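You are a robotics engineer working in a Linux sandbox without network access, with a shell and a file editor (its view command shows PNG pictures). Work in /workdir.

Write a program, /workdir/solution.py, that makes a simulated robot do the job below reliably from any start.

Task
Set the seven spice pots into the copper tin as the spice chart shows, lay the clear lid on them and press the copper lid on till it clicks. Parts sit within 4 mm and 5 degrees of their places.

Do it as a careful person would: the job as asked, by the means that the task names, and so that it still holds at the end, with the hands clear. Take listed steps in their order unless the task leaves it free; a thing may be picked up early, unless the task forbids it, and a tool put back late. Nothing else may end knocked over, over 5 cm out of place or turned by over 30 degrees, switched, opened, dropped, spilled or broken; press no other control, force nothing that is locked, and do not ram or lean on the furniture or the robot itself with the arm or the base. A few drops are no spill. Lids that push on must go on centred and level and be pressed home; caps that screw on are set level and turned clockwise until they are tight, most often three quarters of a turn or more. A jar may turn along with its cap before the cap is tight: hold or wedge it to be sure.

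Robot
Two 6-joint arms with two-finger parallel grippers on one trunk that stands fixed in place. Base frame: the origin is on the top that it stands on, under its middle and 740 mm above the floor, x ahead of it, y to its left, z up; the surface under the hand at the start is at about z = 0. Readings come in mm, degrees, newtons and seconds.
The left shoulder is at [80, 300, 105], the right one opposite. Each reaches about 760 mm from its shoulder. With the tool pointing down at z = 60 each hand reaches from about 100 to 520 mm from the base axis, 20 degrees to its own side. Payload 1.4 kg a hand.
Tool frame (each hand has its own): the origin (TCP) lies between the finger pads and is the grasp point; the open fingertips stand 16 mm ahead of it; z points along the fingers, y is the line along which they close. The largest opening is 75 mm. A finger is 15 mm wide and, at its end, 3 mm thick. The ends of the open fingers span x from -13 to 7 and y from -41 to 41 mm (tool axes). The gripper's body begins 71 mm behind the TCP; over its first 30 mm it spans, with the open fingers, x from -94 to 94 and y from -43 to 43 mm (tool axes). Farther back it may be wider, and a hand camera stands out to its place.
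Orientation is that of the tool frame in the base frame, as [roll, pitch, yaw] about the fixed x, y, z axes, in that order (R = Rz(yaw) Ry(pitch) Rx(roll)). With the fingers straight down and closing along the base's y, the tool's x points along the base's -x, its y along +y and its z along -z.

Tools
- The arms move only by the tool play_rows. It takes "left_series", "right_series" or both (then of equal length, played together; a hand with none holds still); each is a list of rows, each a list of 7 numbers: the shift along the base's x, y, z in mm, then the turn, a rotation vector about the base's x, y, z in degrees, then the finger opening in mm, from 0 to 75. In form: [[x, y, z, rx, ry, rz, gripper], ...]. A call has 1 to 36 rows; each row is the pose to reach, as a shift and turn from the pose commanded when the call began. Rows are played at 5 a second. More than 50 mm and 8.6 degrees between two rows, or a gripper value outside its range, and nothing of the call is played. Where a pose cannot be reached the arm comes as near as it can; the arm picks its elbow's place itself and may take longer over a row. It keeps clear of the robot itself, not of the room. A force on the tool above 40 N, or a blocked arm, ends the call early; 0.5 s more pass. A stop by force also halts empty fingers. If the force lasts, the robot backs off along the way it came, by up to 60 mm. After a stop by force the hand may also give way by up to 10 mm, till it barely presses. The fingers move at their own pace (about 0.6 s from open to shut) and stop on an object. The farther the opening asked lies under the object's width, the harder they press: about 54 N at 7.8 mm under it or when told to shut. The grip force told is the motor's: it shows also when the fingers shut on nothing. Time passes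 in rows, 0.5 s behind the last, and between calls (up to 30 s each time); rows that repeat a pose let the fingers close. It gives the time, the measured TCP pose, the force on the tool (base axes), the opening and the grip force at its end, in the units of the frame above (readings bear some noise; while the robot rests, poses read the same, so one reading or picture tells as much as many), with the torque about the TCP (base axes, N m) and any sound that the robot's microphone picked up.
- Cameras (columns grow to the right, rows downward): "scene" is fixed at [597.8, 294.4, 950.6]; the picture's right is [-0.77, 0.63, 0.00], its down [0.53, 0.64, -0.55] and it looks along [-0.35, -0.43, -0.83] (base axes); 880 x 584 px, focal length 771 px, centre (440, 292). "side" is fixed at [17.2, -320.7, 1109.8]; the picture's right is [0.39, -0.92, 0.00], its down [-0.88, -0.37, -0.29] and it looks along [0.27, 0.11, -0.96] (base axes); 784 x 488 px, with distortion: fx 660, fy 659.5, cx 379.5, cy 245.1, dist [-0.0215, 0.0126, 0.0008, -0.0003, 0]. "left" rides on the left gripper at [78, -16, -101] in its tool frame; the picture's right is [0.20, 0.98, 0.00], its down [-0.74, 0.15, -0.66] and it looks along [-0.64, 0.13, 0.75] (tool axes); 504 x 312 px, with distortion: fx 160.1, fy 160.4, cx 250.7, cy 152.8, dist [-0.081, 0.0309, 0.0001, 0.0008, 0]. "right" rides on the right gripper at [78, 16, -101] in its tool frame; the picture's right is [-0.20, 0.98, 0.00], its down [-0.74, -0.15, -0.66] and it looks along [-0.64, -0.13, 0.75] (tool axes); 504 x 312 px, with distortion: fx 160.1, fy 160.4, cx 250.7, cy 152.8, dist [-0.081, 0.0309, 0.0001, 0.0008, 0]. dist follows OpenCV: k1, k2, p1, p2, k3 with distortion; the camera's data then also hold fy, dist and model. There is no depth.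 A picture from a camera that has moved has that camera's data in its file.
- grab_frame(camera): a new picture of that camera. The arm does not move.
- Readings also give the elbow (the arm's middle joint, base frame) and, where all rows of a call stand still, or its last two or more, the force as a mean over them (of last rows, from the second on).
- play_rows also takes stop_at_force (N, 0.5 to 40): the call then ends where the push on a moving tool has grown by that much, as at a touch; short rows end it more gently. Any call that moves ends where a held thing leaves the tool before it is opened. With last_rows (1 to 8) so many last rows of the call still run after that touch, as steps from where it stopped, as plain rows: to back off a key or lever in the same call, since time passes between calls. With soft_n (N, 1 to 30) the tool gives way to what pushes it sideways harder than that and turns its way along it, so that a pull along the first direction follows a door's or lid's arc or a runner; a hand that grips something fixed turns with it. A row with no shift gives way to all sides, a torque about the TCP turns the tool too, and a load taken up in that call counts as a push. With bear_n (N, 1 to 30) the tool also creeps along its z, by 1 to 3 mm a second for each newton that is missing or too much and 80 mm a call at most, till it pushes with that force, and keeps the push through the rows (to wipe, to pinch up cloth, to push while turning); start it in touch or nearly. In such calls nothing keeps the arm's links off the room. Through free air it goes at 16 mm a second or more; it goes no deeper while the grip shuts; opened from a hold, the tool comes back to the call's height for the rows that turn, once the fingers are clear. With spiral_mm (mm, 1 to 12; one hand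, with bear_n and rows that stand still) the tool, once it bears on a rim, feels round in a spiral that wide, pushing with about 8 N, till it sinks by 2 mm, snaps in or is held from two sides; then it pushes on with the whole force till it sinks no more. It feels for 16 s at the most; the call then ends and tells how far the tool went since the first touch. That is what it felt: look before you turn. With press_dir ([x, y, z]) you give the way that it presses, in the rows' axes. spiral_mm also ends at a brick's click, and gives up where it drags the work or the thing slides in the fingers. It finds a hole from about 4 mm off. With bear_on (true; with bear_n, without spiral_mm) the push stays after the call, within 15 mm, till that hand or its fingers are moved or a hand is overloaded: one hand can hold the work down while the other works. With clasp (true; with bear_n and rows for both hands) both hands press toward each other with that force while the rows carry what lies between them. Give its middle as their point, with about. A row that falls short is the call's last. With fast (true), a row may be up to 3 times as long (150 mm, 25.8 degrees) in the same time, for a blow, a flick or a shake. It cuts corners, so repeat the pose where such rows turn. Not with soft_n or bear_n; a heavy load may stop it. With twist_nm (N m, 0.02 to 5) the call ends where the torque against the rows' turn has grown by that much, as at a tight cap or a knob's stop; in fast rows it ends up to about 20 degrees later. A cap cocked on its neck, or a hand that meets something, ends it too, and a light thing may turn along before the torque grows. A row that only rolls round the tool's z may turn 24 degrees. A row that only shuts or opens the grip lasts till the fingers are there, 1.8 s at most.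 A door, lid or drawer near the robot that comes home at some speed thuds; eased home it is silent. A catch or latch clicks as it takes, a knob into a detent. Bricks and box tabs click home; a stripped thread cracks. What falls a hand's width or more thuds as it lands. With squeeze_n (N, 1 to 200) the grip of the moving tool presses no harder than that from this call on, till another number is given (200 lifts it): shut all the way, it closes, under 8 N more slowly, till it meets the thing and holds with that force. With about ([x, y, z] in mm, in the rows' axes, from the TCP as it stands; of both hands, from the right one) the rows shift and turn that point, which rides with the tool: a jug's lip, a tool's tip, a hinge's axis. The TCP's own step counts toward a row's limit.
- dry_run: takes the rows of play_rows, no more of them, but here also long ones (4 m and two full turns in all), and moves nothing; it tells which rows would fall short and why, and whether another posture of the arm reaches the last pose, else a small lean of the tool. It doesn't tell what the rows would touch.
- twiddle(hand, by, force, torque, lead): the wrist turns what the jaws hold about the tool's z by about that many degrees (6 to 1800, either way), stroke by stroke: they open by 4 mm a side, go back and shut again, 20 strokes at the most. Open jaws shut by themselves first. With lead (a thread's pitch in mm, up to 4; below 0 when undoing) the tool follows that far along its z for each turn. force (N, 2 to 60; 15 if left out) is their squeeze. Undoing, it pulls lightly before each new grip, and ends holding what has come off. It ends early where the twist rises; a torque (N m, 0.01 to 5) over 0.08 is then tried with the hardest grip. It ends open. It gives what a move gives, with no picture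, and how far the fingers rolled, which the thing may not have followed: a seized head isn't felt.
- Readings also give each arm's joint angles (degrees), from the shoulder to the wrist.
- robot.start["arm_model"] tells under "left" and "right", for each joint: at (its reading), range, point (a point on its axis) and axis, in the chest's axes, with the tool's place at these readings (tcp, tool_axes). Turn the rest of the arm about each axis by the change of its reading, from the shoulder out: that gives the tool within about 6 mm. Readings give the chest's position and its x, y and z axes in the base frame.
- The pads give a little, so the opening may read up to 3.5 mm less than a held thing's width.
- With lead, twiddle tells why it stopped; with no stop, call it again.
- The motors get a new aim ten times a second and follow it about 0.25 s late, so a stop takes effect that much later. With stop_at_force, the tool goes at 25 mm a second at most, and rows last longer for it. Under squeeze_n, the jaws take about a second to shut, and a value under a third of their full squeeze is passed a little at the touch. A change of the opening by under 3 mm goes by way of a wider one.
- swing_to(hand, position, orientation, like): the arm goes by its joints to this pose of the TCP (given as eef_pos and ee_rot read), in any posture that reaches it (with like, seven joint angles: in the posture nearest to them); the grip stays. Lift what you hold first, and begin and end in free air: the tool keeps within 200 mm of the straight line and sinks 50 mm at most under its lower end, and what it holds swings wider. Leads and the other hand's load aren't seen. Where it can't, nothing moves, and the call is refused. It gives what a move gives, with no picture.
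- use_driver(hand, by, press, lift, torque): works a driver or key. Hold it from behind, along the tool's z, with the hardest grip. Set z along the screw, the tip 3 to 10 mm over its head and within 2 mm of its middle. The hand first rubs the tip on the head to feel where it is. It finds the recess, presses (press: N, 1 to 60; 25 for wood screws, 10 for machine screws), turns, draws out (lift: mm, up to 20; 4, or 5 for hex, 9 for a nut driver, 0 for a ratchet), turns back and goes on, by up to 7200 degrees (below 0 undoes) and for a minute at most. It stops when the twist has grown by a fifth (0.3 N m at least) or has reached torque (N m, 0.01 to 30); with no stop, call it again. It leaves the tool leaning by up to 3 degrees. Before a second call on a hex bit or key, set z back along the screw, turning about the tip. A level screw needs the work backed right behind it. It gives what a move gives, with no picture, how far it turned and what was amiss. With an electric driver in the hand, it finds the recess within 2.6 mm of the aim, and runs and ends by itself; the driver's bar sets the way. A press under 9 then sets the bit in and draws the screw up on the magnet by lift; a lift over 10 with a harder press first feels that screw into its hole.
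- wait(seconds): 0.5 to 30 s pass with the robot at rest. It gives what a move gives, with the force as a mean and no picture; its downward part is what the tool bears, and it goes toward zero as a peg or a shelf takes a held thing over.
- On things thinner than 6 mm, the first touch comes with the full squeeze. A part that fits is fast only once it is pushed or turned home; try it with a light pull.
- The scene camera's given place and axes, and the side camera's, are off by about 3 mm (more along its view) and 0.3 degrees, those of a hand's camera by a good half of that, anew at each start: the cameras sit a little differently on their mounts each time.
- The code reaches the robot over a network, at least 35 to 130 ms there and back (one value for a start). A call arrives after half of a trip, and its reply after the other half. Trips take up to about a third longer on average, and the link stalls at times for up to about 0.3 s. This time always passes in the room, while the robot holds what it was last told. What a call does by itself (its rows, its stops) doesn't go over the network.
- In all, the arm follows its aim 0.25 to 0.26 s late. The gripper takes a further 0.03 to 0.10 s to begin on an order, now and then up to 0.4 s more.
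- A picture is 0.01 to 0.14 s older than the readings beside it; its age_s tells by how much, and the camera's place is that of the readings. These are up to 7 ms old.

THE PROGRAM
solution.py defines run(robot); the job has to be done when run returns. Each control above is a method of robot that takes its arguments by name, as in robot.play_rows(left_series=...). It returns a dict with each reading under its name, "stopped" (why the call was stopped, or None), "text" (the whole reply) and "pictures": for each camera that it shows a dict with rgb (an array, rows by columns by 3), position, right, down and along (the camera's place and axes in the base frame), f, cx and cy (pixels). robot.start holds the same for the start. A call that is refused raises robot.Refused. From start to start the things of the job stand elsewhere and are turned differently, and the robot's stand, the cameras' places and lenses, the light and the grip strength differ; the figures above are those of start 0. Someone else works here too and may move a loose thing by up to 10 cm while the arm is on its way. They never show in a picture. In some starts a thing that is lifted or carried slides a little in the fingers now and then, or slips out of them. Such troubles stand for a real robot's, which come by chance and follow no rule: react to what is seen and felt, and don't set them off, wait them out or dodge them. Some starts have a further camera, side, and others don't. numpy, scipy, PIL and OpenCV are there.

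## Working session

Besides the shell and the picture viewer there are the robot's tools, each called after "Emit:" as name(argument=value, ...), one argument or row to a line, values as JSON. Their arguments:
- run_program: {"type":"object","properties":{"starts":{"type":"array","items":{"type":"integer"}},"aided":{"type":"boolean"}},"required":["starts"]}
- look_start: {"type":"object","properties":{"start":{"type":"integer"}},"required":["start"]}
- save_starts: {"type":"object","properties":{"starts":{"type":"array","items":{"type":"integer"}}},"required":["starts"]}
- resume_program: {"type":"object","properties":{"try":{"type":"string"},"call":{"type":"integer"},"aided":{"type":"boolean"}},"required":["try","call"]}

Start 0 reads:
clock: 0.0
left_eef_pos: [396.7, 297.5, 132.4]
left_ee_rot: [-179.8, -0.3, -179.7]
left_ft_force: [-0.2, 0.0, 0.2]
left_torque: [0.02, -0.01, -0.03]
left_gripper_width: 75.0
left_gripper_force: 0.0
left_joint angles: [0.2, 24.9, 0.0, 72.5, 82.9, 89.8, 0.5]
left_elbow: [191.0, 299.1, 344.2]
right_eef_pos: [398.7, -297.4, 130.8]
right_ee_rot: [179.7, 0.2, 179.7]
right_ft_force: [0.1, -0.3, -0.7]
right_torque: [0.02, 0.05, 0.02]
right_gripper_width: 75.0
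right_gripper_force: 0.0
right_joint angles: [0.2, 24.8, 0.0, 72.9, 82.1, 89.7, 0.5]
right_elbow: [191.0, -299.0, 345.1]
chest position: [-0.1, 0.0, 105.1]
chest axes: [[1.0, 0.0, 0.0], [0.0, 1.0, 0.0], [0.0, 0.0, 1.0]]
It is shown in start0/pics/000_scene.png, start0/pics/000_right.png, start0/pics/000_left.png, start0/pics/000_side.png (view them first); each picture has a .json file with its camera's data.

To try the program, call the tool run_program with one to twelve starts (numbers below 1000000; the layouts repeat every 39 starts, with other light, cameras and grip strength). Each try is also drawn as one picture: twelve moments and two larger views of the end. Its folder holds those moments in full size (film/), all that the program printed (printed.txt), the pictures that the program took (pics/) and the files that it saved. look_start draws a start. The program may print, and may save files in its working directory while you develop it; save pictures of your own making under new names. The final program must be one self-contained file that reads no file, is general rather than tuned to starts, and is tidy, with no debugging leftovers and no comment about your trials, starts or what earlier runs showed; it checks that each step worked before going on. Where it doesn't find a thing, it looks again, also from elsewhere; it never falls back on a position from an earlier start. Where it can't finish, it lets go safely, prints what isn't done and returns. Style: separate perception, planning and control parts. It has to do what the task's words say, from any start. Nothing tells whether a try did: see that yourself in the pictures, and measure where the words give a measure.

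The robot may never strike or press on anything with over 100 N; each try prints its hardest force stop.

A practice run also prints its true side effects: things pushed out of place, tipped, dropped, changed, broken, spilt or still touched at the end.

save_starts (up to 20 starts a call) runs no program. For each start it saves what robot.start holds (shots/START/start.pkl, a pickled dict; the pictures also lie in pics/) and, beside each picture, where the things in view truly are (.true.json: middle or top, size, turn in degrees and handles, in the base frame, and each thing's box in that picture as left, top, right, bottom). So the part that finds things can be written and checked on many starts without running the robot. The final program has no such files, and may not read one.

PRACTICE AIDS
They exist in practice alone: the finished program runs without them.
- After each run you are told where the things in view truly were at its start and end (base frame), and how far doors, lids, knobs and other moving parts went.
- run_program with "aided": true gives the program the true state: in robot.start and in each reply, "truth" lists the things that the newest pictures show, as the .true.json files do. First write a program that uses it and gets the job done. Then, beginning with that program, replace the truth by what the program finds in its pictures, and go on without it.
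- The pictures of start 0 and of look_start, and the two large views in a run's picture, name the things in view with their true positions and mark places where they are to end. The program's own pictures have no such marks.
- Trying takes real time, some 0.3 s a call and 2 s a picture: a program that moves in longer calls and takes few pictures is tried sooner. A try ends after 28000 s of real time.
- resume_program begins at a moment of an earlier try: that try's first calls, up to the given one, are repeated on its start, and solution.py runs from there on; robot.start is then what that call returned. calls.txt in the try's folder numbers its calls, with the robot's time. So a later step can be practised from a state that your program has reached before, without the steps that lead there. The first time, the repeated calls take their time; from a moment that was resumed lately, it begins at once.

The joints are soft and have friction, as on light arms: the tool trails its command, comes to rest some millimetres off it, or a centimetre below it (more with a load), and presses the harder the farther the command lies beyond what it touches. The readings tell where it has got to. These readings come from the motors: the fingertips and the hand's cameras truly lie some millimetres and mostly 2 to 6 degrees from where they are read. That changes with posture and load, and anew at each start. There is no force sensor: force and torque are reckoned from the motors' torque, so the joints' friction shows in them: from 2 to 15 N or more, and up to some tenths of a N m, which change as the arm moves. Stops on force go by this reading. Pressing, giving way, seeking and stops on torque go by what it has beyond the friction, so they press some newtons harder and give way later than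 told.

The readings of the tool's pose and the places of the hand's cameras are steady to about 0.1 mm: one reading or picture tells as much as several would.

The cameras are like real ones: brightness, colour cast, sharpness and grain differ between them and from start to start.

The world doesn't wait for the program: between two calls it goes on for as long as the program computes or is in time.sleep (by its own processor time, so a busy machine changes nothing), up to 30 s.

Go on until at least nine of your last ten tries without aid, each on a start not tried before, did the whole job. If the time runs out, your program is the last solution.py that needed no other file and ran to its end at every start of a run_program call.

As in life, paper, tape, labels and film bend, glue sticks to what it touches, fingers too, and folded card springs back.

```bash
cd /workdir; ls -laR . | head -60; cat start0/pics/*.json; nproc; free -g; python3 -c "import cv2, scipy, numpy; print(cv2.__version__, scipy.__version__, numpy.__version__)"; pip list 2>/dev/null
```

```text
.:
total 16
drwxr-xr-x  4 agent agent 4096 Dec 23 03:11 .
drwxr-xr-x 22 root  root  4096 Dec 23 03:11 ..
drwxr-xr-x  2 agent agent 4096 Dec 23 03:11 pics
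drwxr-xr-x  3 agent agent 4096 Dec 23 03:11 start0

./pics:
total 8
drwxr-xr-x 2 agent agent 4096 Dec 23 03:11 .
drwxr-xr-x 4 agent agent 4096 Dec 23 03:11 ..

./start0:
total 12
drwxr-xr-x 3 agent agent 4096 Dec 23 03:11 .
drwxr-xr-x 4 agent agent 4096 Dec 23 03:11 ..
drwxr-xr-x 2 agent agent 4096 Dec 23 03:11 pics

./start0/pics:
total 1888
drwxr-xr-x 2 agent agent   4096 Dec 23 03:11 .
drwxr-xr-x 3 agent agent   4096 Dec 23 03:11 ..
-rw-r--r-- 1 agent agent    273 Jan  1  1970 000_left.json
-rw-r--r-- 1 agent agent 220979 Jan  1  1970 000_left.png
-rw-r--r-- 1 agent agent    273 Jan  1  1970 000_right.json
-rw-r--r-- 1 agent agent 226504 Jan  1  1970 000_right.png
-rw-r--r-- 1 agent agent    193 Jan  1  1970 000_scene.json
-rw-r--r-- 1 agent agent 854771 Jan  1  1970 000_scene.png
-rw-r--r-- 1 agent agent    273 Jan  1  1970 000_side.json
-rw-r--r-- 1 agent agent 601906 Jan  1  1970 000_side.png
{"position": [320.1, 281.7, 234.0], "right": [-0.2074, 0.9783, -0.0032], "down": [0.7419, 0.1595, 0.6513], "along": [0.6376, 0.1327, -0.7588], "f": 160.1, "cx": 250.7, "cy": 152.8, "fy": 160.4, "dist": [-0.081, 0.0309, 0.0001, 0.0008, 0], "model": "radial", "age_s": 0.042}{"position": [320.7, -282.4, 230.3], "right": [0.2084, 0.978, 0.0057], "down": [0.7356, -0.1605, 0.6583], "along": [0.6447, -0.1329, -0.7528], "f": 160.1, "cx": 250.7, "cy": 152.8, "fy": 160.4, "dist": [-0.081, 0.0309, 0.0001, 0.0008, 0], "model": "radial", "age_s": 0.032}{"position": [597.8, 294.4, 950.6], "right": [-0.773, 0.6344, 0.0], "down": [0.5285, 0.644, -0.5531], "along": [-0.3509, -0.4276, -0.8331], "f": 770.8, "cx": 440.0, "cy": 292.0, "age_s": 0.015}{"position": [17.2, -320.7, 1109.8], "right": [0.387, -0.9221, 0.0], "down": [-0.882, -0.3702, -0.2915], "along": [0.2688, 0.1128, -0.9566], "f": 660.0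, "cx": 379.5, "cy": 245.1, "fy": 659.5, "dist": [-0.0215, 0.0126, 0.0008, -0.0003, 0], "model": "radial", "age_s": 0.017}2
               total        used        free      shared  buff/cache   available
Mem:               3           0           3           0           0           3
Swap:              0           0           0
4.12.0 1.16.1 2.3.5
```

View /workdir/start0/pics/000_scene.png

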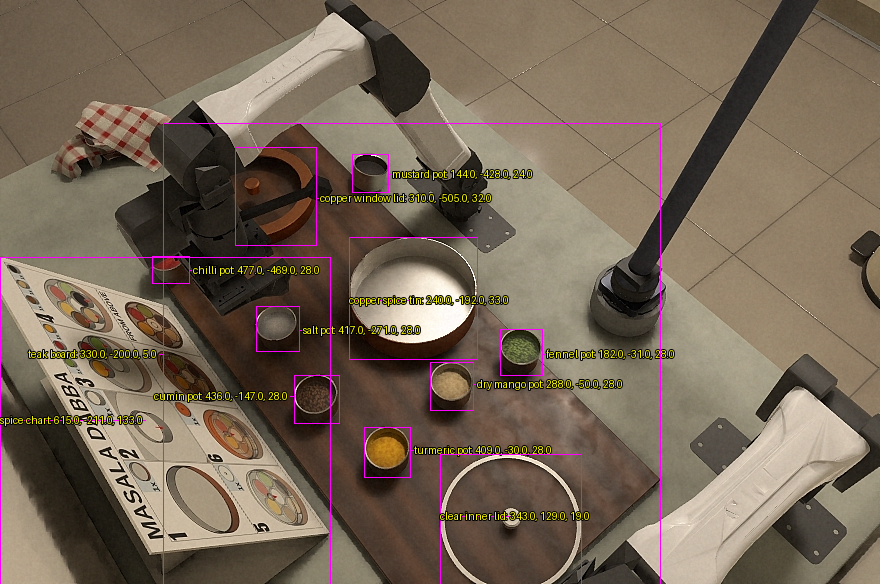

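View /workdir/start0/pics/000_right.png

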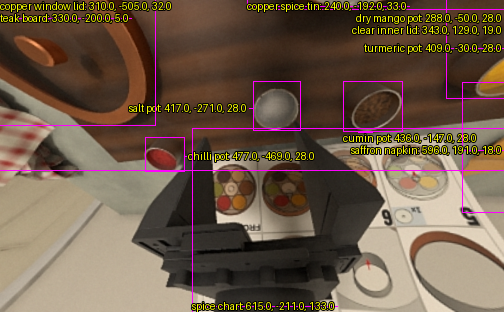

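View /workdir/start0/pics/000_left.png

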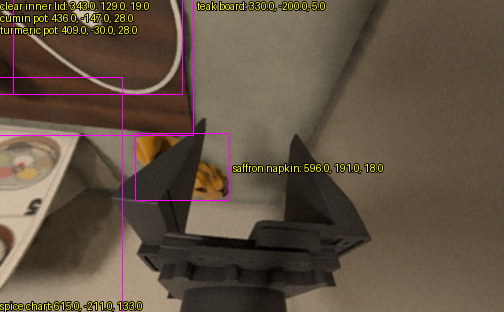

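View /workdir/start0/pics/000_side.png

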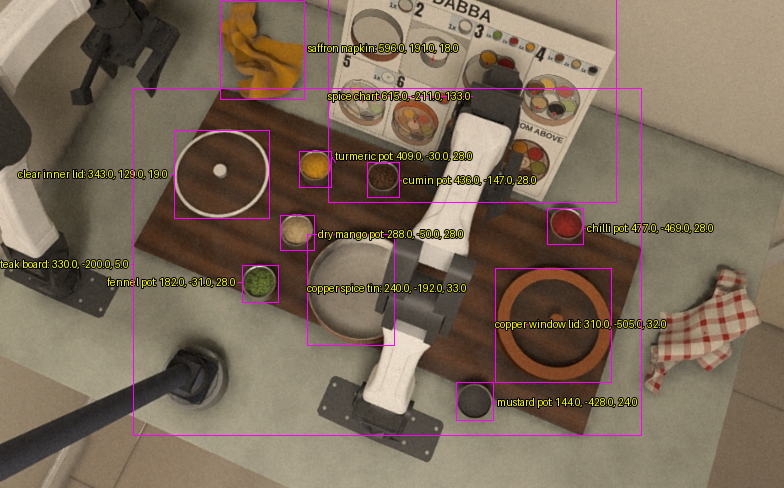

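Emit:
save_starts(
  starts=[0,1,2,3,4,5,6,7,8,9,10,11,12,13,14,15,16,17,18,19],
)

```text
shots/0: start.pkl, pics/000_scene.true.json, pics/000_right.true.json, pics/000_left.true.json, pics/000_side.true.json
shots/1: start.pkl, pics/000_scene.true.json, pics/000_right.true.json, pics/000_left.true.json, pics/000_side.true.json
shots/2: start.pkl, pics/000_scene.true.json, pics/000_right.true.json, pics/000_left.true.json, pics/000_side.true.json
shots/3: start.pkl, pics/000_scene.true.json, pics/000_right.true.json, pics/000_left.true.json, pics/000_side.true.json
shots/4: start.pkl, pics/000_scene.true.json, pics/000_right.true.json, pics/000_left.true.json, pics/000_side.true.json
shots/5: start.pkl, pics/000_scene.true.json, pics/000_right.true.json, pics/000_left.true.json, pics/000_side.true.json
shots/6: start.pkl, pics/000_scene.true.json, pics/000_right.true.json, pics/000_left.true.json, pics/000_side.true.json
shots/7: start.pkl, pics/000_scene.true.json, pics/000_right.true.json, pics/000_left.true.json, pics/000_side.true.json
shots/8: start.pkl, pics/000_scene.true.json, pics/000_right.true.json, pics/000_left.true.json, pics/000_side.true.json
shots/9: start.pkl, pics/000_scene.true.json, pics/000_right.true.json, pics/000_left.true.json, pics/000_side.true.json
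shots/10: start.pkl, pics/000_scene.true.json, pics/000_right.true.json, pics/000_left.true.json, pics/000_side.true.json
shots/11: start.pkl, pics/000_scene.true.json, pics/000_right.true.json, pics/000_left.true.json, pics/000_side.true.json
shots/12: start.pkl, pics/000_scene.true.json, pics/000_right.true.json, pics/000_left.true.json, pics/000_side.true.json
shots/13: start.pkl, pics/000_scene.true.json, pics/000_right.true.json, pics/000_left.true.json, pics/000_side.true.json
shots/14: start.pkl, pics/000_scene.true.json, pics/000_right.true.json, pics/000_left.true.json, pics/000_side.true.json
shots/15: start.pkl, pics/000_scene.true.json, pics/000_right.true.json, pics/000_left.true.json, pics/000_side.true.json
shots/16: start.pkl, pics/000_scene.true.json, pics/000_right.true.json, pics/000_left.true.json, pics/000_side.true.json
shots/17: start.pkl, pics/000_scene.true.json, pics/000_right.true.json, pics/000_left.true.json, pics/000_side.true.json
shots/18: start.pkl, pics/000_scene.true.json, pics/000_right.true.json, pics/000_left.true.json, pics/000_side.true.json
shots/19: start.pkl, pics/000_scene.true.json, pics/000_right.true.json, pics/000_left.true.json, pics/000_side.true.json
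```

Emit:
look_start(
  start=1,
)

```text
clock: 0.0
left_eef_pos: [398.7, 297.6, 131.6]
left_ee_rot: [-179.8, 0.3, -179.7]
left_ft_force: [0.0, 0.4, 0.4]
left_torque: [0.03, -0.05, 0.01]
left_gripper_width: 75.1
left_gripper_force: 0.0
left_joint angles: [0.2, 24.8, 0.0, 72.7, 82.2, 89.8, 0.5]
left_elbow: [191.2, 298.8, 345.0]
right_eef_pos: [398.5, -297.5, 131.3]
right_ee_rot: [179.7, 0.2, 179.8]
right_ft_force: [0.2, 0.1, -0.6]
right_torque: [0.03, 0.0, 0.03]
right_gripper_width: 75.1
right_gripper_force: 0.0
right_joint angles: [0.2, 24.9, 0.0, 72.8, 82.2, 89.7, 0.5]
right_elbow: [191.0, -298.9, 344.9]
chest position: [-0.1, -0.2, 104.9]
chest axes: [[1.0, 0.0, 0.0], [0.0, 1.0, 0.0], [0.0, 0.0, 1.0]]
pictures: runs/002_start1/pics/000_scene.png, runs/002_start1/pics/000_right.png, runs/002_start1/pics/000_left.png, runs/002_start1/pics/000_side.png
```

```bash
cd /workdir; ls shots/0 shots/0/pics; cat shots/0/pics/000_scene.true.json; echo; cat shots/0/pics/000_side.true.json; python3 -c "
import pickle
d=pickle.load(open('shots/0/start.pkl','rb'))
for k,v in d.items():
    if k=='pictures':
        for c,p in v.items():
            print(c,{a:(b if a!='rgb' else b.shape) for a,b in p.items()})
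    else: print(k,v)
"
```

```text
shots/0:
pics
start.pkl

shots/0/pics:
000_left.json
000_left.png
000_left.true.json
000_right.json
000_right.png
000_right.true.json
000_scene.json
000_scene.png
000_scene.true.json
000_side.json
000_side.png
000_side.true.json
{"time_s": 0.0, "things": [{"name": "copper spice tin", "centre": [240.0, -192.0, 33.0], "size": [180.0, 180.0, 46.0], "yaw": -172.0, "tilt": 0, "foot_top_z": [10.0, 56.0], "box": [349, 237, 477, 359]}, {"name": "salt pot", "centre": [417.0, -271.0, 28.0], "size": [56.0, 55.0, 36.0], "yaw": 27.0, "tilt": 0, "foot_top_z": [10.0, 46.0], "box": [256, 306, 299, 351]}, {"name": "turmeric pot", "centre": [409.0, -30.0, 28.0], "size": [56.0, 55.0, 36.0], "yaw": 39.0, "tilt": 0, "foot_top_z": [10.0, 46.0], "box": [364, 427, 410, 477]}, {"name": "chilli pot", "centre": [477.0, -469.0, 28.0], "size": [56.0, 55.0, 36.0], "yaw": 9.0, "tilt": 0, "foot_top_z": [10.0, 46.0], "box": [152, 256, 189, 283]}, {"name": "fennel pot", "centre": [182.0, -31.0, 28.0], "size": [56.0, 55.0, 36.0], "yaw": 112.0, "tilt": 0, "foot_top_z": [10.0, 46.0], "box": [500, 329, 542, 375]}, {"name": "mustard pot", "centre": [144.0, -428.0, 24.0], "size": [56.0, 55.0, 36.0], "yaw": 54.0, "tilt": 16, "foot_top_z": [-4.0, 52.0], "box": [352, 154, 388, 192]}, {"name": "dry mango pot", "centre": [288.0, -50.0, 28.0], "size": [56.0, 55.0, 36.0], "yaw": -90.0, "tilt": 0, "foot_top_z": [10.0, 46.0], "box": [430, 362, 473, 410]}, {"name": "cumin pot", "centre": [436.0, -147.0, 28.0], "size": [56.0, 55.0, 36.0], "yaw": 69.0, "tilt": 0, "foot_top_z": [10.0, 46.0], "box": [294, 375, 339, 423]}, {"name": "clear inner lid", "centre": [343.0, 129.0, 19.0], "size": [171.0, 171.0, 17.0], "yaw": -91.0, "tilt": 0, "foot_top_z": [10.0, 27.0], "box": [440, 454, 581, 584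]}, {"name": "copper window lid", "centre": [310.0, -505.0, 32.0], "size": [187.0, 187.0, 43.0], "yaw": -90.0, "tilt": 0, "foot_top_z": [10.0, 53.0], "box": [235, 147, 316, 245]}, {"name": "teak board", "centre": [330.0, -200.0, 5.0], "size": [820.0, 340.0, 10.0], "yaw": -90.0, "tilt": 0, "foot_top_z": [0.0, 10.0], "box": [163, 123, 660, 584]}, {"name": "spice chart", "centre": [615.0, -211.0, 133.0], "size": [420.0, 193.0, 265.0], "yaw": -91.0, "tilt": 0, "foot_top_z": [0.0, 265.0], "box": [0, 257, 330, 584]}, {"name": "saffron napkin", "centre": [596.0, 191.0, 18.0], "corners": [[492.0, 146.0, 23.0], [571.0, 85.0, 8.0], [692.0, 231.0, 1.0], [677.0, 276.0, 1.0]], "top_z": 56.0, "own_corners": [[677.0, 276.0, 1.0], [582.0, 244.0, 1.0], [526.0, 193.0, 1.0], [648.0, 109.0, 2.0]], "lies_open": 0.3}]}
{"time_s": 0.0, "things": [{"name": "copper spice tin", "centre": [240.0, -192.0, 33.0], "size": [180.0, 180.0, 46.0], "yaw": -172.0, "tilt": 0, "foot_top_z": [10.0, 56.0], "box": [307, 234, 394, 345]}, {"name": "salt pot", "centre": [417.0, -271.0, 28.0], "size": [56.0, 55.0, 36.0], "yaw": 27.0, "tilt": 0, "foot_top_z": [10.0, 46.0]}, {"name": "turmeric pot", "centre": [409.0, -30.0, 28.0], "size": [56.0, 55.0, 36.0], "yaw": 39.0, "tilt": 0, "foot_top_z": [10.0, 46.0], "box": [299, 151, 331, 187]}, {"name": "chilli pot", "centre": [477.0, -469.0, 28.0], "size": [56.0, 55.0, 36.0], "yaw": 9.0, "tilt": 0, "foot_top_z": [10.0, 46.0], "box": [547, 208, 583, 244]}, {"name": "fennel pot", "centre": [182.0, -31.0, 28.0], "size": [56.0, 55.0, 36.0], "yaw": 112.0, "tilt": 0, "foot_top_z": [10.0, 46.0], "box": [242, 265, 278, 302]}, {"name": "mustard pot", "centre": [144.0, -428.0, 24.0], "size": [56.0, 55.0, 36.0], "yaw": 54.0, "tilt": 16, "foot_top_z": [-4.0, 52.0], "box": [456, 382,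 493, 420]}, {"name": "dry mango pot", "centre": [288.0, -50.0, 28.0], "size": [56.0, 55.0, 36.0], "yaw": -90.0, "tilt": 0, "foot_top_z": [10.0, 46.0], "box": [280, 215, 314, 250]}, {"name": "cumin pot", "centre": [436.0, -147.0, 28.0], "size": [56.0, 55.0, 36.0], "yaw": 69.0, "tilt": 0, "foot_top_z": [10.0, 46.0], "box": [367, 162, 399, 197]}, {"name": "clear inner lid", "centre": [343.0, 129.0, 19.0], "size": [171.0, 171.0, 17.0], "yaw": -91.0, "tilt": 0, "foot_top_z": [10.0, 27.0], "box": [174, 130, 269, 218]}, {"name": "copper window lid", "centre": [310.0, -505.0, 32.0], "size": [187.0, 187.0, 43.0], "yaw": -90.0, "tilt": 0, "foot_top_z": [10.0, 53.0], "box": [495, 268, 611, 382]}, {"name": "teak board", "centre": [330.0, -200.0, 5.0], "size": [820.0, 340.0, 10.0], "yaw": -90.0, "tilt": 0, "foot_top_z": [0.0, 10.0], "box": [133, 88, 641, 435]}, {"name": "spice chart", "centre": [615.0, -211.0, 133.0], "size": [420.0, 193.0, 265.0], "yaw": -91.0, "tilt": 0, "foot_top_z": [0.0, 265.0], "box": [328, -11, 616, 202]}, {"name": "saffron napkin", "centre": [596.0, 191.0, 18.0], "corners": [[492.0, 146.0, 23.0], [571.0, 85.0, 8.0], [692.0, 231.0, 1.0], [677.0, 276.0, 1.0]], "top_z": 56.0, "own_corners": [[677.0, 276.0, 1.0], [582.0, 244.0, 1.0], [526.0, 193.0, 1.0], [648.0, 109.0, 2.0]], "lies_open": 0.3, "box": [220, 1, 304, 99]}]}stopped None
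text clock: 0.0
left_eef_pos: [396.7, 297.5, 132.4]
left_ee_rot: [-179.8, -0.3, -179.7]
left_ft_force: [-0.2, 0.0, 0.2]
left_torque: [0.02, -0.01, -0.03]
left_gripper_width: 75.0
left_gripper_force: 0.0
left_joint angles: [0.2, 24.9, 0.0, 72.5, 82.9, 89.8, 0.5]
left_elbow: [191.0, 299.1, 344.2]
right_eef_pos: [398.7, -297.4, 130.8]
right_ee_rot: [179.7, 0.2, 179.7]
right_ft_force: [0.1, -0.3, -0.7]
right_torque: [0.02, 0.05, 0.02]
right_gripper_width: 75.0
right_gripper_force: 0.0
right_joint angles: [0.2, 24.8, 0.0, 72.9, 82.1, 89.7, 0.5]
right_elbow: [191.0, -299.0, 345.1]
chest position: [-0.1, 0.0, 105.1]
chest axes: [[1.0, 0.0, 0.0], [0.0, 1.0, 0.0], [0.0, 0.0, 1.0]]
clock 0.0
left_eef_pos [396.7, 297.5, 132.4]
left_ee_rot [-179.8, -0.3, -179.7]
left_ft_force [-0.2, 0.0, 0.2]
left_torque [0.02, -0.01, -0.03]
left_gripper_width 75.0
left_gripper_force 0.0
left_joint angles [0.2, 24.9, 0.0, 72.5, 82.9, 89.8, 0.5]
left_elbow [191.0, 299.1, 344.2]
right_eef_pos [398.7, -297.4, 130.8]
right_ee_rot [179.7, 0.2, 179.7]
right_ft_force [0.1, -0.3, -0.7]
right_torque [0.02, 0.05, 0.02]
right_gripper_width 75.0
right_gripper_force 0.0
right_joint angles [0.2, 24.8, 0.0, 72.9, 82.1, 89.7, 0.5]
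right_elbow [191.0, -299.0, 345.1]
chest position [-0.1, 0.0, 105.1]
chest axes [[1.0, 0.0, 0.0], [0.0, 1.0, 0.0], [0.0, 0.0, 1.0]]
scene {'position': array([597.8, 294.4, 950.6]), 'right': array([-0.773 ,  0.6344,  0.    ]), 'down': array([ 0.5285,  0.644 , -0.5531]), 'along': array([-0.3509, -0.4276, -0.8331]), 'f': 770.8, 'cx': 440.0, 'cy': 292.0, 'age_s': 0.015, 'rgb': (584, 880, 3)}
right {'position': array([ 320.7, -282.4,  230.3]), 'right': array([0.2084, 0.978 , 0.0057]), 'down': array([ 0.7356, -0.1605,  0.6583]), 'along': array([ 0.6447, -0.1329, -0.7528]), 'f': 160.1, 'cx': 250.7, 'cy': 152.8, 'fy': 160.4, 'dist': array([-0.081 ,  0.0309,  0.0001,  0.0008,  0.    ]), 'model': 'radial', 'age_s': 0.032, 'rgb': (312, 504, 3)}
left {'position': array([320.1, 281.7, 234. ]), 'right': array([-0.2074,  0.9783, -0.0032]), 'down': array([0.7419, 0.1595, 0.6513]), 'along': array([ 0.6376,  0.1327, -0.7588]), 'f': 160.1, 'cx': 250.7, 'cy': 152.8, 'fy': 160.4, 'dist': array([-0.081 ,  0.0309,  0.0001,  0.0008,  0.    ]), 'model': 'radial', 'age_s': 0.042, 'rgb': (312, 504, 3)}
side {'position': array([  17.2, -320.7, 1109.8]), 'right': array([ 0.387 , -0.9221,  0.    ]), 'down': array([-0.882 , -0.3702, -0.2915]), 'along': array([ 0.2688,  0.1128, -0.9566]), 'f': 660.0, 'cx': 379.5, 'cy': 245.1, 'fy': 659.5, 'dist': array([-0.0215,  0.0126,  0.0008, -0.0003,  0.    ]), 'model': 'radial', 'age_s': 0.017, 'rgb': (488, 784, 3)}
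arm_model {'left': {'at': [0.22, 24.93, 0.0, 72.48, 82.9, 89.76, 0.5], 'range': [[-148.0, 173.0], [-88.0, 118.0], [0.0, 0.0], [2.0, 175.0], [-88.0, 88.0], [2.0, 178.0], [-118.0, 118.0]], 'point': [[60.0, 300.0, -40.9], [80.0, 299.9, 0.0], [80.0, 299.9, 0.0], [191.3, 299.5, 239.4], [441.9, 298.5, 267.4], [481.0, 298.4, 193.1], [441.4, 298.4, 158.1]], 'axis': [[0.0, 0.0, -1.0], [0.0038, 1.0, 0.0], [0.0, 0.0, 0.0], [0.0038, 1.0, 0.0], [0.0038, 1.0, 0.0], [1.0, -0.0038, -0.0054], [0.0054, 0.0042, 1.0]], 'slides': [False, False, False, False, False, False, False], 'tcp': [396.7, 297.6, 27.3], 'tool_axes': [[-1.0, -0.005, 0.0054], [-0.005, 1.0, -0.0042], [-0.0054, -0.0042, -1.0]]}, 'right': {'at': [0.23, 24.8, 0.0, 72.88, 82.1, 89.67, 0.51], 'range': [[-148.0, 173.0], [-88.0, 118.0], [0.0, 0.0], [2.0, 175.0], [-88.0, 88.0], [2.0, 178.0], [-118.0, 118.0]], 'point': [[60.0, -300.0, -40.9], [80.0, -299.9, 0.0], [80.0, -299.9, 0.0], [190.7, -299.4, 239.7], [441.6, -298.4, 266.4], [481.3, -298.3, 192.6], [442.0, -298.3, 157.1]], 'axis': [[0.0, 0.0, 1.0], [-0.004, 1.0, 0.0], [0.0, 0.0, 0.0], [-0.004, 1.0, 0.0], [-0.004, 1.0, 0.0], [-1.0, -0.004, -0.0039], [0.0038, 0.0057, -1.0]], 'slides': [False, False, False, False, False, False, False], 'tcp': [398.5, -297.3, 25.9], 'tool_axes': [[-1.0, 0.0048, -0.0038], [0.0048, 1.0, 0.0057], [0.0038, 0.0057, -1.0]]}}
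```

Emit:
save_starts(
  starts=[20,21,22,23,24,25,26,27,28,29,30,31,32,33,34,35,36,37,38],
)

```text
shots/20: start.pkl, pics/000_scene.true.json, pics/000_right.true.json, pics/000_left.true.json, pics/000_side.true.json
shots/21: start.pkl, pics/000_scene.true.json, pics/000_right.true.json, pics/000_left.true.json, pics/000_side.true.json
shots/22: start.pkl, pics/000_scene.true.json, pics/000_right.true.json, pics/000_left.true.json, pics/000_side.true.json
shots/23: start.pkl, pics/000_scene.true.json, pics/000_right.true.json, pics/000_left.true.json, pics/000_side.true.json
shots/24: start.pkl, pics/000_scene.true.json, pics/000_right.true.json, pics/000_left.true.json, pics/000_side.true.json
shots/25: start.pkl, pics/000_scene.true.json, pics/000_right.true.json, pics/000_left.true.json, pics/000_side.true.json
shots/26: start.pkl, pics/000_scene.true.json, pics/000_right.true.json, pics/000_left.true.json, pics/000_side.true.json
shots/27: start.pkl, pics/000_scene.true.json, pics/000_right.true.json, pics/000_left.true.json, pics/000_side.true.json
shots/28: start.pkl, pics/000_scene.true.json, pics/000_right.true.json, pics/000_left.true.json, pics/000_side.true.json
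shots/29: start.pkl, pics/000_scene.true.json, pics/000_right.true.json, pics/000_left.true.json, pics/000_side.true.json
shots/30: start.pkl, pics/000_scene.true.json, pics/000_right.true.json, pics/000_left.true.json, pics/000_side.true.json
shots/31: start.pkl, pics/000_scene.true.json, pics/000_right.true.json, pics/000_left.true.json, pics/000_side.true.json
shots/32: start.pkl, pics/000_scene.true.json, pics/000_right.true.json, pics/000_left.true.json, pics/000_side.true.json
shots/33: start.pkl, pics/000_scene.true.json, pics/000_right.true.json, pics/000_left.true.json, pics/000_side.true.json
shots/34: start.pkl, pics/000_scene.true.json, pics/000_right.true.json, pics/000_left.true.json, pics/000_side.true.json
shots/35: start.pkl, pics/000_scene.true.json, pics/000_right.true.json, pics/000_left.true.json, pics/000_side.true.json
shots/36: start.pkl, pics/000_scene.true.json, pics/000_right.true.json, pics/000_left.true.json, pics/000_side.true.json
shots/37: start.pkl, pics/000_scene.true.json, pics/000_right.true.json, pics/000_left.true.json, pics/000_side.true.json
shots/38: start.pkl, pics/000_scene.true.json, pics/000_right.true.json, pics/000_left.true.json, pics/000_side.true.json
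```

View /workdir/runs/002_start1/pics/000_scene.png

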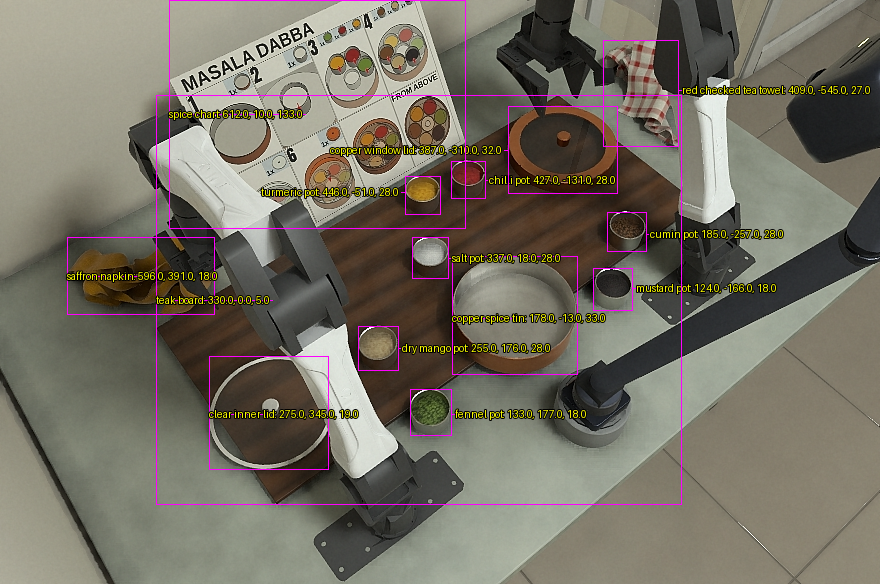

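```bash
cd /workdir; mkdir -p dev; cat > dev/common.py <<'E'
import pickle, json, glob, numpy as np
def load(s):
    d=pickle.load(open(f'/workdir/shots/{s}/start.pkl','rb'))
    T={}
    for f in glob.glob(f'/workdir/shots/{s}/pics/*.true.json'):
        for t in json.load(open(f))['things']: T.setdefault(t['name'],t)
    return d,T
E
cd dev; python3 -c "
from common import *
for s in range(39):
    d,T=load(s)
    print(s,{c:(np.round(p['position']).tolist(),p['rgb'].shape[:2],p['f']) for c,p in d['pictures'].items() if c in('scene','side')}, d['pictures']['left']['f'],d['pictures']['left']['rgb'].shape)
    print('   ',' | '.join(f\"{n.split()[0][:4] if 'pot' in n else n.split()[-2][:3]+n.split()[-1][:3]} {t['centre'][0]:.0f},{t['centre'][1]:.0f},{t['centre'][2]:.0f}\"+(f\" T{t['tilt']}\" if t.get('tilt') else '')+(f\" y{t['yaw']:.0f}\" if n in('copper spice tin','spice chart','teak board') else '') for n,t in T.items()))
import collections
S=collections.defaultdict(set)
for s in range(39):
    d,T=load(s)
    for n,t in T.items(): S[n].add(tuple(t.get('size',[])))
print(S)
"
```

```text
0 {'scene': ([598.0, 294.0, 951.0], (584, 880), 770.8), 'side': ([17.0, -321.0, 1110.0], (488, 784), 660.0)} 160.1 (312, 504, 3)
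    spitin 240,-192,33 y-172 | salt 417,-271,28 | turm 409,-30,28 | chil 477,-469,28 | fenn 182,-31,28 | must 144,-428,24 T16 | dry 288,-50,28 | cumi 436,-147,28 | innlid 343,129,19 | winlid 310,-505,32 | teaboa 330,-200,5 y-90 | spicha 615,-211,133 y-91 | safnap 596,191,18
1 {'scene': ([-240.0, 452.0, 987.0], (584, 880), 774.4), 'side': ([-237.0, -420.0, 987.0], (488, 784), 660.0)} 160.1 (312, 504, 3)
    spitin 178,-13,33 y95 | salt 337,18,28 | turm 446,-51,28 | chil 427,-131,28 | fenn 133,177,18 | must 124,-166,18 | dry 255,176,28 | cumi 185,-257,28 | innlid 275,345,19 | winlid 387,-310,32 | safnap 596,391,18 | teatow 409,-545,27 | teaboa 330,0,5 y-90 | spicha 612,10,133 y-90
2 {'scene': ([-498.0, -689.0, 1577.0], (584, 880), 802.3), 'side': ([-220.0, -407.0, 938.0], (488, 784), 635.5)} 160.1 (312, 504, 3)
    spitin 213,81,33 y-177 | salt 398,-45,28 | turm 427,161,28 | chil 469,50,28 | fenn 111,-100,18 | must 409,-135,28 | dry 235,366,28 | cumi 452,-302,28 | innlid 384,325,19 | winlid 257,-304,32 | safnap 596,391,18 | teatow 409,-545,27 | teaboa 330,0,5 y-90 | spicha 610,0,133 y-90
3 {'scene': ([-93.0, -1083.0, 948.0], (584, 880), 802.3), 'side': ([572.0, 374.0, 897.0], (488, 784), 632.1)} 160.1 (312, 504, 3)
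    spitin 290,-100,33 y-90 | salt 145,-243,24 T17 | turm 457,44,28 | chil 457,-162,28 | fenn 130,-122,18 | must 142,-340,24 T15 | dry 146,3,25 T18 | cumi 372,-250,28 | innlid 274,212,19 | winlid 310,-405,32 | safnap 596,291,18 | teaboa 330,-100,5 y-90 | spicha 610,-100,133 y-90 | teatow 409,-645,27
4 {'scene': ([-424.0, -631.0, 1134.0], (584, 880), 802.3), 'side': ([497.0, -604.0, 886.0], (488, 784), 492.6)} 160.1 (312, 504, 3)
    spitin 290,0,33 y-90 | salt 142,-32,24 T15 | turm 361,138,28 | chil 195,-148,28 | fenn 194,178,28 | must 148,-244,25 T19 | dry 288,150,28 | cumi 470,47,28 | innlid 241,357,19 | winlid 384,-304,32 | safnap 596,391,18 | teatow 409,-545,27 | teaboa 330,0,5 y-90 | spicha 624,-13,133 y-90
5 {'scene': ([-250.0, -706.0, 1244.0], (584, 880), 802.3), 'side': ([-97.0, 78.0, 1104.0], (488, 784), 536.2)} 160.1 (312, 504, 3)
    spitin 290,-100,33 y-90 | salt 288,-250,28 | turm 349,80,28 | chil 454,-119,28 | fenn 137,-154,23 T13 | must 186,-269,28 | dry 113,71,18 | cumi 125,-60,18 | innlid 291,275,19 | winlid 310,-405,32 | safnap 596,291,18 | teaboa 330,-100,5 y-90 | spicha 618,-136,133 y-88 | teatow 409,-645,27
6 {'scene': ([-522.0, -962.0, 1050.0], (584, 880), 802.3), 'side': ([-112.0, -400.0, 1509.0], (488, 784), 660.0)} 160.1 (312, 504, 3)
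    spitin 290,-200,33 y-90 | salt 428,-184,28 | turm 164,0,28 | chil 474,-353,28 | fenn 116,-157,18 | must 150,-391,25 T21 | dry 275,-40,28 | cumi 372,-350,28 | innlid 310,100,19 | winlid 382,-511,32 | teaboa 330,-200,5 y-90 | spicha 610,-200,133 y-90 | safnap 596,191,18
7 {'scene': ([-169.0, -733.0, 707.0], (584, 880), 779.9), 'side': ([38.0, 79.0, 1163.0], (488, 784), 660.0)} 160.1 (312, 504, 3)
    spitin 290,0,33 y-90 | salt 214,-343,28 | turm 448,193,28 | chil 142,-139,24 T16 | fenn 114,-6,18 | must 235,-221,28 | dry 438,28,28 | cumi 372,-150,28 | innlid 268,324,19 | winlid 392,-304,32 | safnap 596,391,18 | teatow 409,-545,27 | teaboa 330,0,5 y-90 | spicha 618,-16,133 y-91
8 {'scene': ([-164.0, -428.0, 887.0], (584, 880), 802.3), 'side': ([-446.0, -858.0, 1434.0], (488, 784), 660.0)} 160.1 (312, 504, 3)
    spitin 290,100,33 y-90 | salt 173,-168,28 | turm 433,168,28 | chil 469,-48,28 | fenn 110,145,18 | must 114,-14,18 | dry 242,264,28 | cumi 205,-39,28 | innlid 303,439,19 | winlid 324,-205,32 | teatow 409,-445,27 | teaboa 330,100,5 y-90 | safnap 596,491,18 | spicha 624,77,133 y-90
9 {'scene': ([-426.0, -1066.0, 1347.0], (584, 880), 802.3), 'side': ([16.0, 93.0, 1073.0], (488, 784), 659.9)} 160.1 (312, 504, 3)
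    spitin 290,-100,33 y-90 | salt 457,-378,28 | turm 372,50,28 | chil 308,-234,28 | fenn 291,55,28 | must 104,-77,18 | dry 460,-78,28 | cumi 433,-174,28 | innlid 268,247,19 | winlid 310,-405,32 | safnap 596,291,18 | teaboa 330,-100,5 y-90 | spicha 619,-140,133 y-90 | teatow 409,-645,27
10 {'scene': ([-195.0, -449.0, 949.0], (584, 880), 786.0), 'side': ([-133.0, -1009.0, 1535.0], (488, 784), 660.0)} 160.1 (312, 504, 3)
    spitin 290,0,33 y-90 | salt 118,-109,18 | turm 372,150,28 | chil 432,63,28 | fenn 126,42,18 | must 343,-170,28 | dry 118,181,18 | cumi 437,-171,28 | innlid 323,351,19 | winlid 326,-333,32 | safnap 596,391,18 | teatow 409,-545,27 | teaboa 330,0,5 y-90 | spicha 620,-51,133 y-90
11 {'scene': ([-270.0, -1398.0, 1126.0], (584, 880), 802.3), 'side': ([248.0, -877.0, 682.0], (488, 784), 559.9)} 160.1 (312, 504, 3)
    spitin 289,-106,33 y-90 | salt 244,-253,28 | turm 264,53,28 | chil 471,27,28 | fenn 160,-237,28 | must 145,-360,25 T18 | dry 451,-84,28 | cumi 441,-203,28 | innlid 360,248,19 | winlid 308,-412,32 | safnap 595,291,18 | teaboa 329,-107,5 y-90 | spicha 619,-131,133 y-88 | teatow 409,-645,27
12 {'scene': ([-318.0, -726.0, 1059.0], (584, 880), 802.3), 'side': ([-827.0, -1432.0, 1403.0], (488, 784), 660.0)} 160.1 (312, 504, 3)
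    spitin 290,0,33 y-90 | salt 433,25,28 | turm 341,148,28 | chil 452,-239,28 | fenn 445,161,28 | must 116,-78,18 | dry 211,146,28 | cumi 372,-150,28 | innlid 319,374,19 | winlid 233,-315,32 | safnap 596,391,18 | teatow 409,-545,27 | teaboa 330,0,5 y-90 | spicha 610,0,133 y-90
13 {'scene': ([-120.0, -475.0, 943.0], (584, 880), 732.6), 'side': ([550.0, -441.0, 943.0], (488, 784), 470.3)} 160.1 (312, 504, 3)
    spitin 290,0,33 y-90 | salt 462,-199,28 | turm 113,142,18 | chil 431,-48,28 | fenn 390,249,28 | must 114,-80,18 | dry 124,22,18 | cumi 297,-154,28 | innlid 312,393,19 | winlid 293,-307,32 | safnap 596,391,18 | teatow 409,-545,27 | teaboa 330,0,5 y-90 | spicha 616,-23,133 y-90
14 {'scene': ([-464.0, -1006.0, 1379.0], (584, 880), 802.3), 'side': ([-252.0, -663.0, 676.0], (488, 784), 660.0)} 160.1 (312, 504, 3)
    spitin 290,0,33 y-90 | salt 345,-162,28 | turm 436,98,28 | chil 463,-223,28 | fenn 111,-27,18 | must 137,-171,23 T13 | dry 185,140,28 | cumi 449,-116,28 | innlid 310,384,19 | winlid 310,-305,32 | safnap 596,391,18 | teatow 409,-545,27 | teaboa 330,0,5 y-90 | spicha 614,26,133 y-91
15 {'scene': ([-56.0, -503.0, 926.0], (584, 880), 802.3), 'side': ([-201.0, 494.0, 906.0], (488, 784), 626.5)} 160.1 (312, 504, 3)
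    spitin 290,0,33 y-90 | salt 288,-150,28 | turm 444,92,28 | chil 431,-5,28 | fenn 137,217,23 T13 | must 147,-141,25 T18 | dry 288,150,28 | cumi 449,-254,28 | innlid 342,368,19 | winlid 310,-305,32 | safnap 596,391,18 | teatow 409,-545,27 | teaboa 330,0,5 y-90 | spicha 625,1,133 y-90
16 {'scene': ([-242.0, -810.0, 965.0], (584, 880), 802.3), 'side': ([596.0, -312.0, 926.0], (488, 784), 540.8)} 160.1 (312, 504, 3)
    spitin 290,100,33 y-90 | salt 247,-43,28 | turm 140,32,23 T14 | chil 462,-177,28 | fenn 304,242,28 | must 436,55,28 | dry 447,182,28 | cumi 116,-68,18 | innlid 369,438,19 | winlid 310,-205,32 | teatow 409,-445,27 | teaboa 330,100,5 y-90 | spicha 611,128,133 y-90 | safnap 596,491,18
17 {'scene': ([-348.0, -708.0, 628.0], (584, 880), 766.8), 'side': ([-210.0, 259.0, 941.0], (488, 784), 577.2)} 160.1 (312, 504, 3)
    spitin 290,-100,33 y-90 | salt 457,2,28 | turm 169,160,28 | chil 457,-380,28 | fenn 374,46,28 | must 351,-237,28 | dry 116,39,18 | cumi 142,-124,24 T15 | innlid 310,200,19 | winlid 310,-405,32 | safnap 596,291,18 | teaboa 330,-100,5 y-90 | spicha 617,-53,133 y-89 | teatow 409,-645,27
18 {'scene': ([-402.0, -991.0, 1405.0], (584, 880), 802.3), 'side': ([-135.0, -544.0, 866.0], (488, 784), 585.0)} 160.1 (312, 504, 3)
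    spitin 290,0,33 y-90 | salt 133,-136,18 | turm 121,48,18 | chil 395,-148,28 | fenn 152,152,26 T23 | must 254,136,28 | dry 440,141,28 | cumi 459,52,28 | innlid 250,337,19 | winlid 234,-322,32 | safnap 596,391,18 | teatow 409,-545,27 | teaboa 330,0,5 y-90 | spicha 622,-3,133 y-90
19 {'scene': ([-229.0, 256.0, 1016.0], (584, 880), 802.3), 'side': ([-106.0, -429.0, 1488.0], (488, 784), 660.0)} 160.1 (312, 504, 3)
    spitin 290,-200,33 y-90 | salt 143,-162,24 T16 | turm 454,-32,28 | chil 456,-350,28 | fenn 370,-50,28 | must 290,-340,28 | dry 116,-34,18 | cumi 444,-279,28 | innlid 337,194,19 | winlid 392,-492,32 | teaboa 330,-200,5 y-90 | spicha 610,-200,133 y-90 | safnap 596,191,18
20 {'scene': ([-361.0, -531.0, 904.0], (584, 880), 802.3), 'side': ([-22.0, 165.0, 1160.0], (488, 784), 660.0)} 160.1 (312, 504, 3)
    spitin 274,-88,33 y-91 | salt 416,-119,28 | turm 112,-91,18 | chil 445,-208,28 | fenn 377,76,28 | must 112,47,18 | dry 314,-272,28 | cumi 195,-367,28 | innlid 308,287,19 | winlid 391,-425,32 | safnap 595,292,18 | teaboa 314,-88,5 y-91 | spicha 611,-64,133 y-93 | teatow 409,-645,27
21 {'scene': ([-450.0, -1363.0, 1254.0], (584, 880), 802.3), 'side': ([128.0, -937.0, 796.0], (488, 784), 575.8)} 160.1 (312, 504, 3)
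    spitin 290,-200,33 y-90 | salt 443,-209,28 | turm 459,-56,28 | chil 456,-350,28 | fenn 152,-34,26 T23 | must 136,-168,23 T13 | dry 329,-45,28 | cumi 197,-349,28 | innlid 315,181,19 | winlid 348,-531,32 | teaboa 330,-200,5 y-90 | spicha 627,-193,133 y-90 | safnap 596,191,18
22 {'scene': ([-417.0, -798.0, 991.0], (584, 880), 802.3), 'side': ([-1261.0, -1468.0, 871.0], (488, 784), 660.0)} 160.1 (312, 504, 3)
    spitin 290,-100,33 y-90 | salt 128,-76,18 | turm 339,114,28 | chil 461,-181,28 | fenn 245,115,28 | must 296,-246,28 | dry 463,80,28 | cumi 372,-250,28 | innlid 263,277,19 | winlid 310,-405,32 | safnap 596,291,18 | teaboa 330,-100,5 y-90 | bluboa 455,-300,-142 | spicha 624,-59,133 y-91 | teatow 409,-645,27
23 {'scene': ([5.0, -1136.0, 1532.0], (584, 880), 802.3), 'side': ([-175.0, -890.0, 537.0], (488, 784), 660.0)} 160.1 (312, 504, 3)
    spitin 290,-200,33 y-90 | salt 119,-121,18 | turm 418,75,28 | chil 370,-349,28 | fenn 435,-124,28 | must 140,-403,23 T14 | dry 456,-225,28 | cumi 149,-248,25 T20 | innlid 227,136,19 | winlid 310,-505,32 | teaboa 330,-200,5 y-90 | safnap 596,191,18 | spicha 624,-173,133 y-89
24 {'scene': ([-128.0, -552.0, 784.0], (584, 880), 764.9), 'side': ([-600.0, -1396.0, 1575.0], (488, 784), 660.0)} 160.1 (312, 504, 3)
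    spitin 290,50,33 y-90 | salt 288,-100,28 | turm 459,178,28 | chil 463,-154,28 | fenn 190,192,28 | must 118,29,18 | dry 453,58,28 | cumi 468,-29,28 | innlid 329,406,19 | winlid 236,-260,32 | teatow 409,-495,27 | safnap 596,441,18 | teaboa 330,50,5 y-90 | spicha 610,50,133 y-90
25 {'scene': ([-300.0, 400.0, 788.0], (584, 880), 802.3), 'side': ([-469.0, -1688.0, 1520.0], (488, 784), 660.0)} 160.1 (312, 504, 3)
    spitin 290,-100,33 y-90 | salt 288,-250,28 | turm 119,-28,18 | chil 442,-119,28 | fenn 423,-27,28 | must 358,-233,28 | dry 182,124,28 | cumi 459,-393,28 | innlid 374,168,19 | winlid 310,-405,32 | safnap 596,291,18 | teaboa 330,-100,5 y-90 | spicha 618,-107,133 y-88 | teatow 409,-645,27
26 {'scene': ([-90.0, -491.0, 933.0], (584, 880), 802.3), 'side': ([590.0, -428.0, 933.0], (488, 784), 544.8)} 160.1 (312, 504, 3)
    spitin 290,0,33 y-90 | salt 128,-41,18 | turm 449,-39,28 | chil 387,-154,28 | fenn 267,-141,28 | must 115,130,18 | dry 133,-147,18 | cumi 449,121,28 | innlid 325,381,19 | winlid 310,-305,32 | safnap 596,391,18 | teatow 409,-545,27 | teaboa 330,0,5 y-90 | spicha 622,0,133 y-90
27 {'scene': ([-290.0, -716.0, 1266.0], (584, 880), 802.3), 'side': ([566.0, 436.0, 988.0], (488, 784), 660.0)} 160.1 (312, 504, 3)
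    spitin 406,-65,33 y-177 | salt 253,13,28 | turm 461,111,28 | chil 354,-242,28 | fenn 146,162,25 T18 | must 263,-130,28 | dry 134,-48,18 | cumi 207,-263,28 | innlid 361,309,19 | winlid 382,-416,32 | safnap 596,341,18 | teaboa 330,-50,5 y-90 | teatow 409,-595,27 | spicha 618,-33,133 y-90
28 {'scene': ([-138.0, 402.0, 893.0], (584, 880), 760.1), 'side': ([-547.0, -1204.0, 1207.0], (488, 784), 660.0)} 160.1 (312, 504, 3)
    spitin 290,-100,33 y-90 | salt 458,-2,28 | turm 143,134,24 T16 | chil 454,-183,28 | fenn 120,42,18 | must 289,-244,28 | dry 126,-131,18 | cumi 372,-250,28 | innlid 361,207,19 | winlid 310,-405,32 | safnap 596,291,18 | teaboa 330,-100,5 y-90 | spicha 619,-126,133 y-90 | teatow 409,-645,27
29 {'scene': ([-268.0, -400.0, 725.0], (584, 880), 802.3), 'side': ([-1099.0, -1195.0, 1241.0], (488, 784), 660.0)} 160.1 (312, 504, 3)
    spitin 282,110,33 y-90 | salt 136,164,24 T17 | turm 438,287,28 | chil 400,-48,28 | fenn 366,425,28 | must 160,-92,28 | dry 296,243,28 | cumi 439,160,28 | innlid 227,443,19 | winlid 299,-195,32 | teatow 409,-445,27 | teaboa 322,110,5 y-90 | safnap 596,491,18 | spicha 609,27,133 y-90
30 {'scene': ([-232.0, -416.0, 941.0], (584, 880), 802.3), 'side': ([-234.0, 450.0, 941.0], (488, 784), 585.5)} 160.1 (312, 504, 3)
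    spitin 290,0,33 y-90 | salt 340,-152,28 | turm 369,173,28 | chil 427,-31,28 | fenn 131,12,18 | must 120,-116,18 | dry 446,57,28 | cumi 164,-225,28 | innlid 286,346,19 | winlid 352,-316,32 | safnap 596,391,18 | teatow 409,-545,27 | spicha 616,-83,133 y-89 | teaboa 330,0,5 y-90
31 {'scene': ([-222.0, 328.0, 1020.0], (584, 880), 802.3), 'side': ([-341.0, -635.0, 863.0], (488, 784), 660.0)} 160.1 (312, 504, 3)
    spitin 287,-112,33 y-90 | salt 226,-243,28 | turm 128,-152,18 | chil 462,-135,28 | fenn 451,57,28 | must 193,-357,28 | dry 215,37,28 | cumi 436,-230,28 | innlid 333,253,19 | winlid 388,-447,32 | safnap 595,291,17 | teaboa 327,-112,5 y-90 | spicha 616,-81,133 y-91 | teatow 409,-645,27
32 {'scene': ([-122.0, -543.0, 925.0], (584, 880), 791.4), 'side': ([-696.0, -1517.0, 1534.0], (488, 784), 660.0)} 160.1 (312, 504, 3)
    spitin 290,0,33 y-90 | salt 115,-99,18 | turm 144,231,24 T16 | chil 450,-71,28 | fenn 243,145,28 | must 246,-158,28 | dry 142,22,24 T15 | cumi 399,-155,28 | innlid 348,329,19 | winlid 376,-312,32 | safnap 596,391,18 | teatow 409,-545,27 | teaboa 330,0,5 y-90 | spicha 613,-23,133 y-90
33 {'scene': ([-284.0, 449.0, 888.0], (584, 880), 734.6), 'side': ([-374.0, -633.0, 1145.0], (488, 784), 660.0)} 160.1 (312, 504, 3)
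    spitin 282,-1,33 y-90 | salt 120,-65,18 | turm 416,147,28 | chil 448,-36,28 | fenn 126,60,18 | must 134,-214,24 T16 | dry 136,170,24 T15 | cumi 452,-233,28 | innlid 268,343,19 | winlid 300,-307,32 | safnap 595,391,18 | teatow 409,-545,27 | teaboa 322,-2,5 y-90 | spicha 619,0,133 y-88
34 {'scene': ([-111.0, -480.0, 934.0], (584, 880), 802.3), 'side': ([-351.0, -883.0, 1519.0], (488, 784), 660.0)} 160.1 (312, 504, 3)
    spitin 290,0,33 y-90 | salt 288,-150,28 | turm 360,164,28 | chil 459,49,28 | fenn 109,-5,18 | must 130,-211,18 | dry 178,208,28 | cumi 110,-118,18 | innlid 364,361,19 | winlid 310,-305,32 | safnap 596,391,18 | teatow 409,-545,27 | teaboa 330,0,5 y-90 | spicha 621,-6,133 y-88
35 {'scene': ([-254.0, -684.0, 1217.0], (584, 880), 802.3), 'side': ([554.0, -494.0, 946.0], (488, 784), 444.8)} 160.1 (312, 504, 3)
    spitin 290,0,33 y-90 | salt 181,-293,28 | turm 372,150,28 | chil 455,156,28 | fenn 140,121,24 T14 | must 118,-33,18 | dry 165,233,28 | cumi 138,-152,23 T14 | innlid 373,328,19 | winlid 379,-306,32 | safnap 596,391,18 | teatow 409,-545,27 | teaboa 330,0,5 y-90 | spicha 621,24,133 y-91
36 {'scene': ([-180.0, -680.0, 686.0], (584, 880), 802.3), 'side': ([-45.0, -215.0, 1058.0], (488, 784), 660.0)} 160.1 (312, 504, 3)
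    spitin 316,14,33 y87 | salt 240,-154,28 | turm 413,154,28 | chil 466,-91,28 | fenn 125,-19,18 | must 118,-182,18 | dry 163,239,28 | cumi 372,-150,28 | innlid 390,312,19 | winlid 310,-305,32 | safnap 596,391,18 | teatow 409,-545,27 | teaboa 330,0,5 y-90 | spicha 620,0,133 y-91
37 {'scene': ([-238.0, 244.0, 1026.0], (584, 880), 802.3), 'side': ([-208.0, -1212.0, 1020.0], (488, 784), 660.0)} 160.1 (312, 504, 3)
    spitin 221,-201,33 y5 | salt 456,-392,28 | turm 462,-97,28 | chil 440,-252,28 | fenn 366,-132,28 | must 165,-378,28 | dry 129,-43,18 | cumi 190,-475,28 | innlid 363,115,19 | winlid 391,-553,32 | teaboa 330,-200,5 y-90 | spicha 617,-251,133 y-89 | safnap 596,191,18
38 {'scene': ([-183.0, -502.0, 787.0], (584, 880), 802.3), 'side': ([-486.0, -1000.0, 1260.0], (488, 784), 660.0)} 160.1 (312, 504, 3)
    spitin 290,100,33 y-90 | salt 465,-26,28 | turm 132,67,18 | chil 448,122,28 | fenn 123,195,18 | must 285,-55,28 | dry 399,251,28 | cumi 146,-135,24 T17 | innlid 235,430,19 | winlid 310,-205,32 | teatow 409,-445,27 | teaboa 330,100,5 y-90 | safnap 596,491,18 | spicha 624,96,133 y-90
defaultdict(<class 'set'>, {'copper spice tin': {(180.0, 180.0, 46.0)}, 'salt pot': {(56.0, 55.0, 36.0)}, 'turmeric pot': {(56.0, 55.0, 36.0)}, 'chilli pot': {(56.0, 55.0, 36.0)}, 'fennel pot': {(56.0, 55.0, 36.0)}, 'mustard pot': {(56.0, 55.0, 36.0)}, 'dry mango pot': {(56.0, 55.0, 36.0)}, 'cumin pot': {(56.0, 55.0, 36.0)}, 'clear inner lid': {(171.0, 171.0, 17.0)}, 'copper window lid': {(187.0, 187.0, 43.0)}, 'teak board': {(820.0, 340.0, 10.0)}, 'spice chart': {(420.0, 193.0, 265.0)}, 'saffron napkin': {()}, 'red checked tea towel': {()}, 'blue board': {(640.0, 340.0, 40.0)}})
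```

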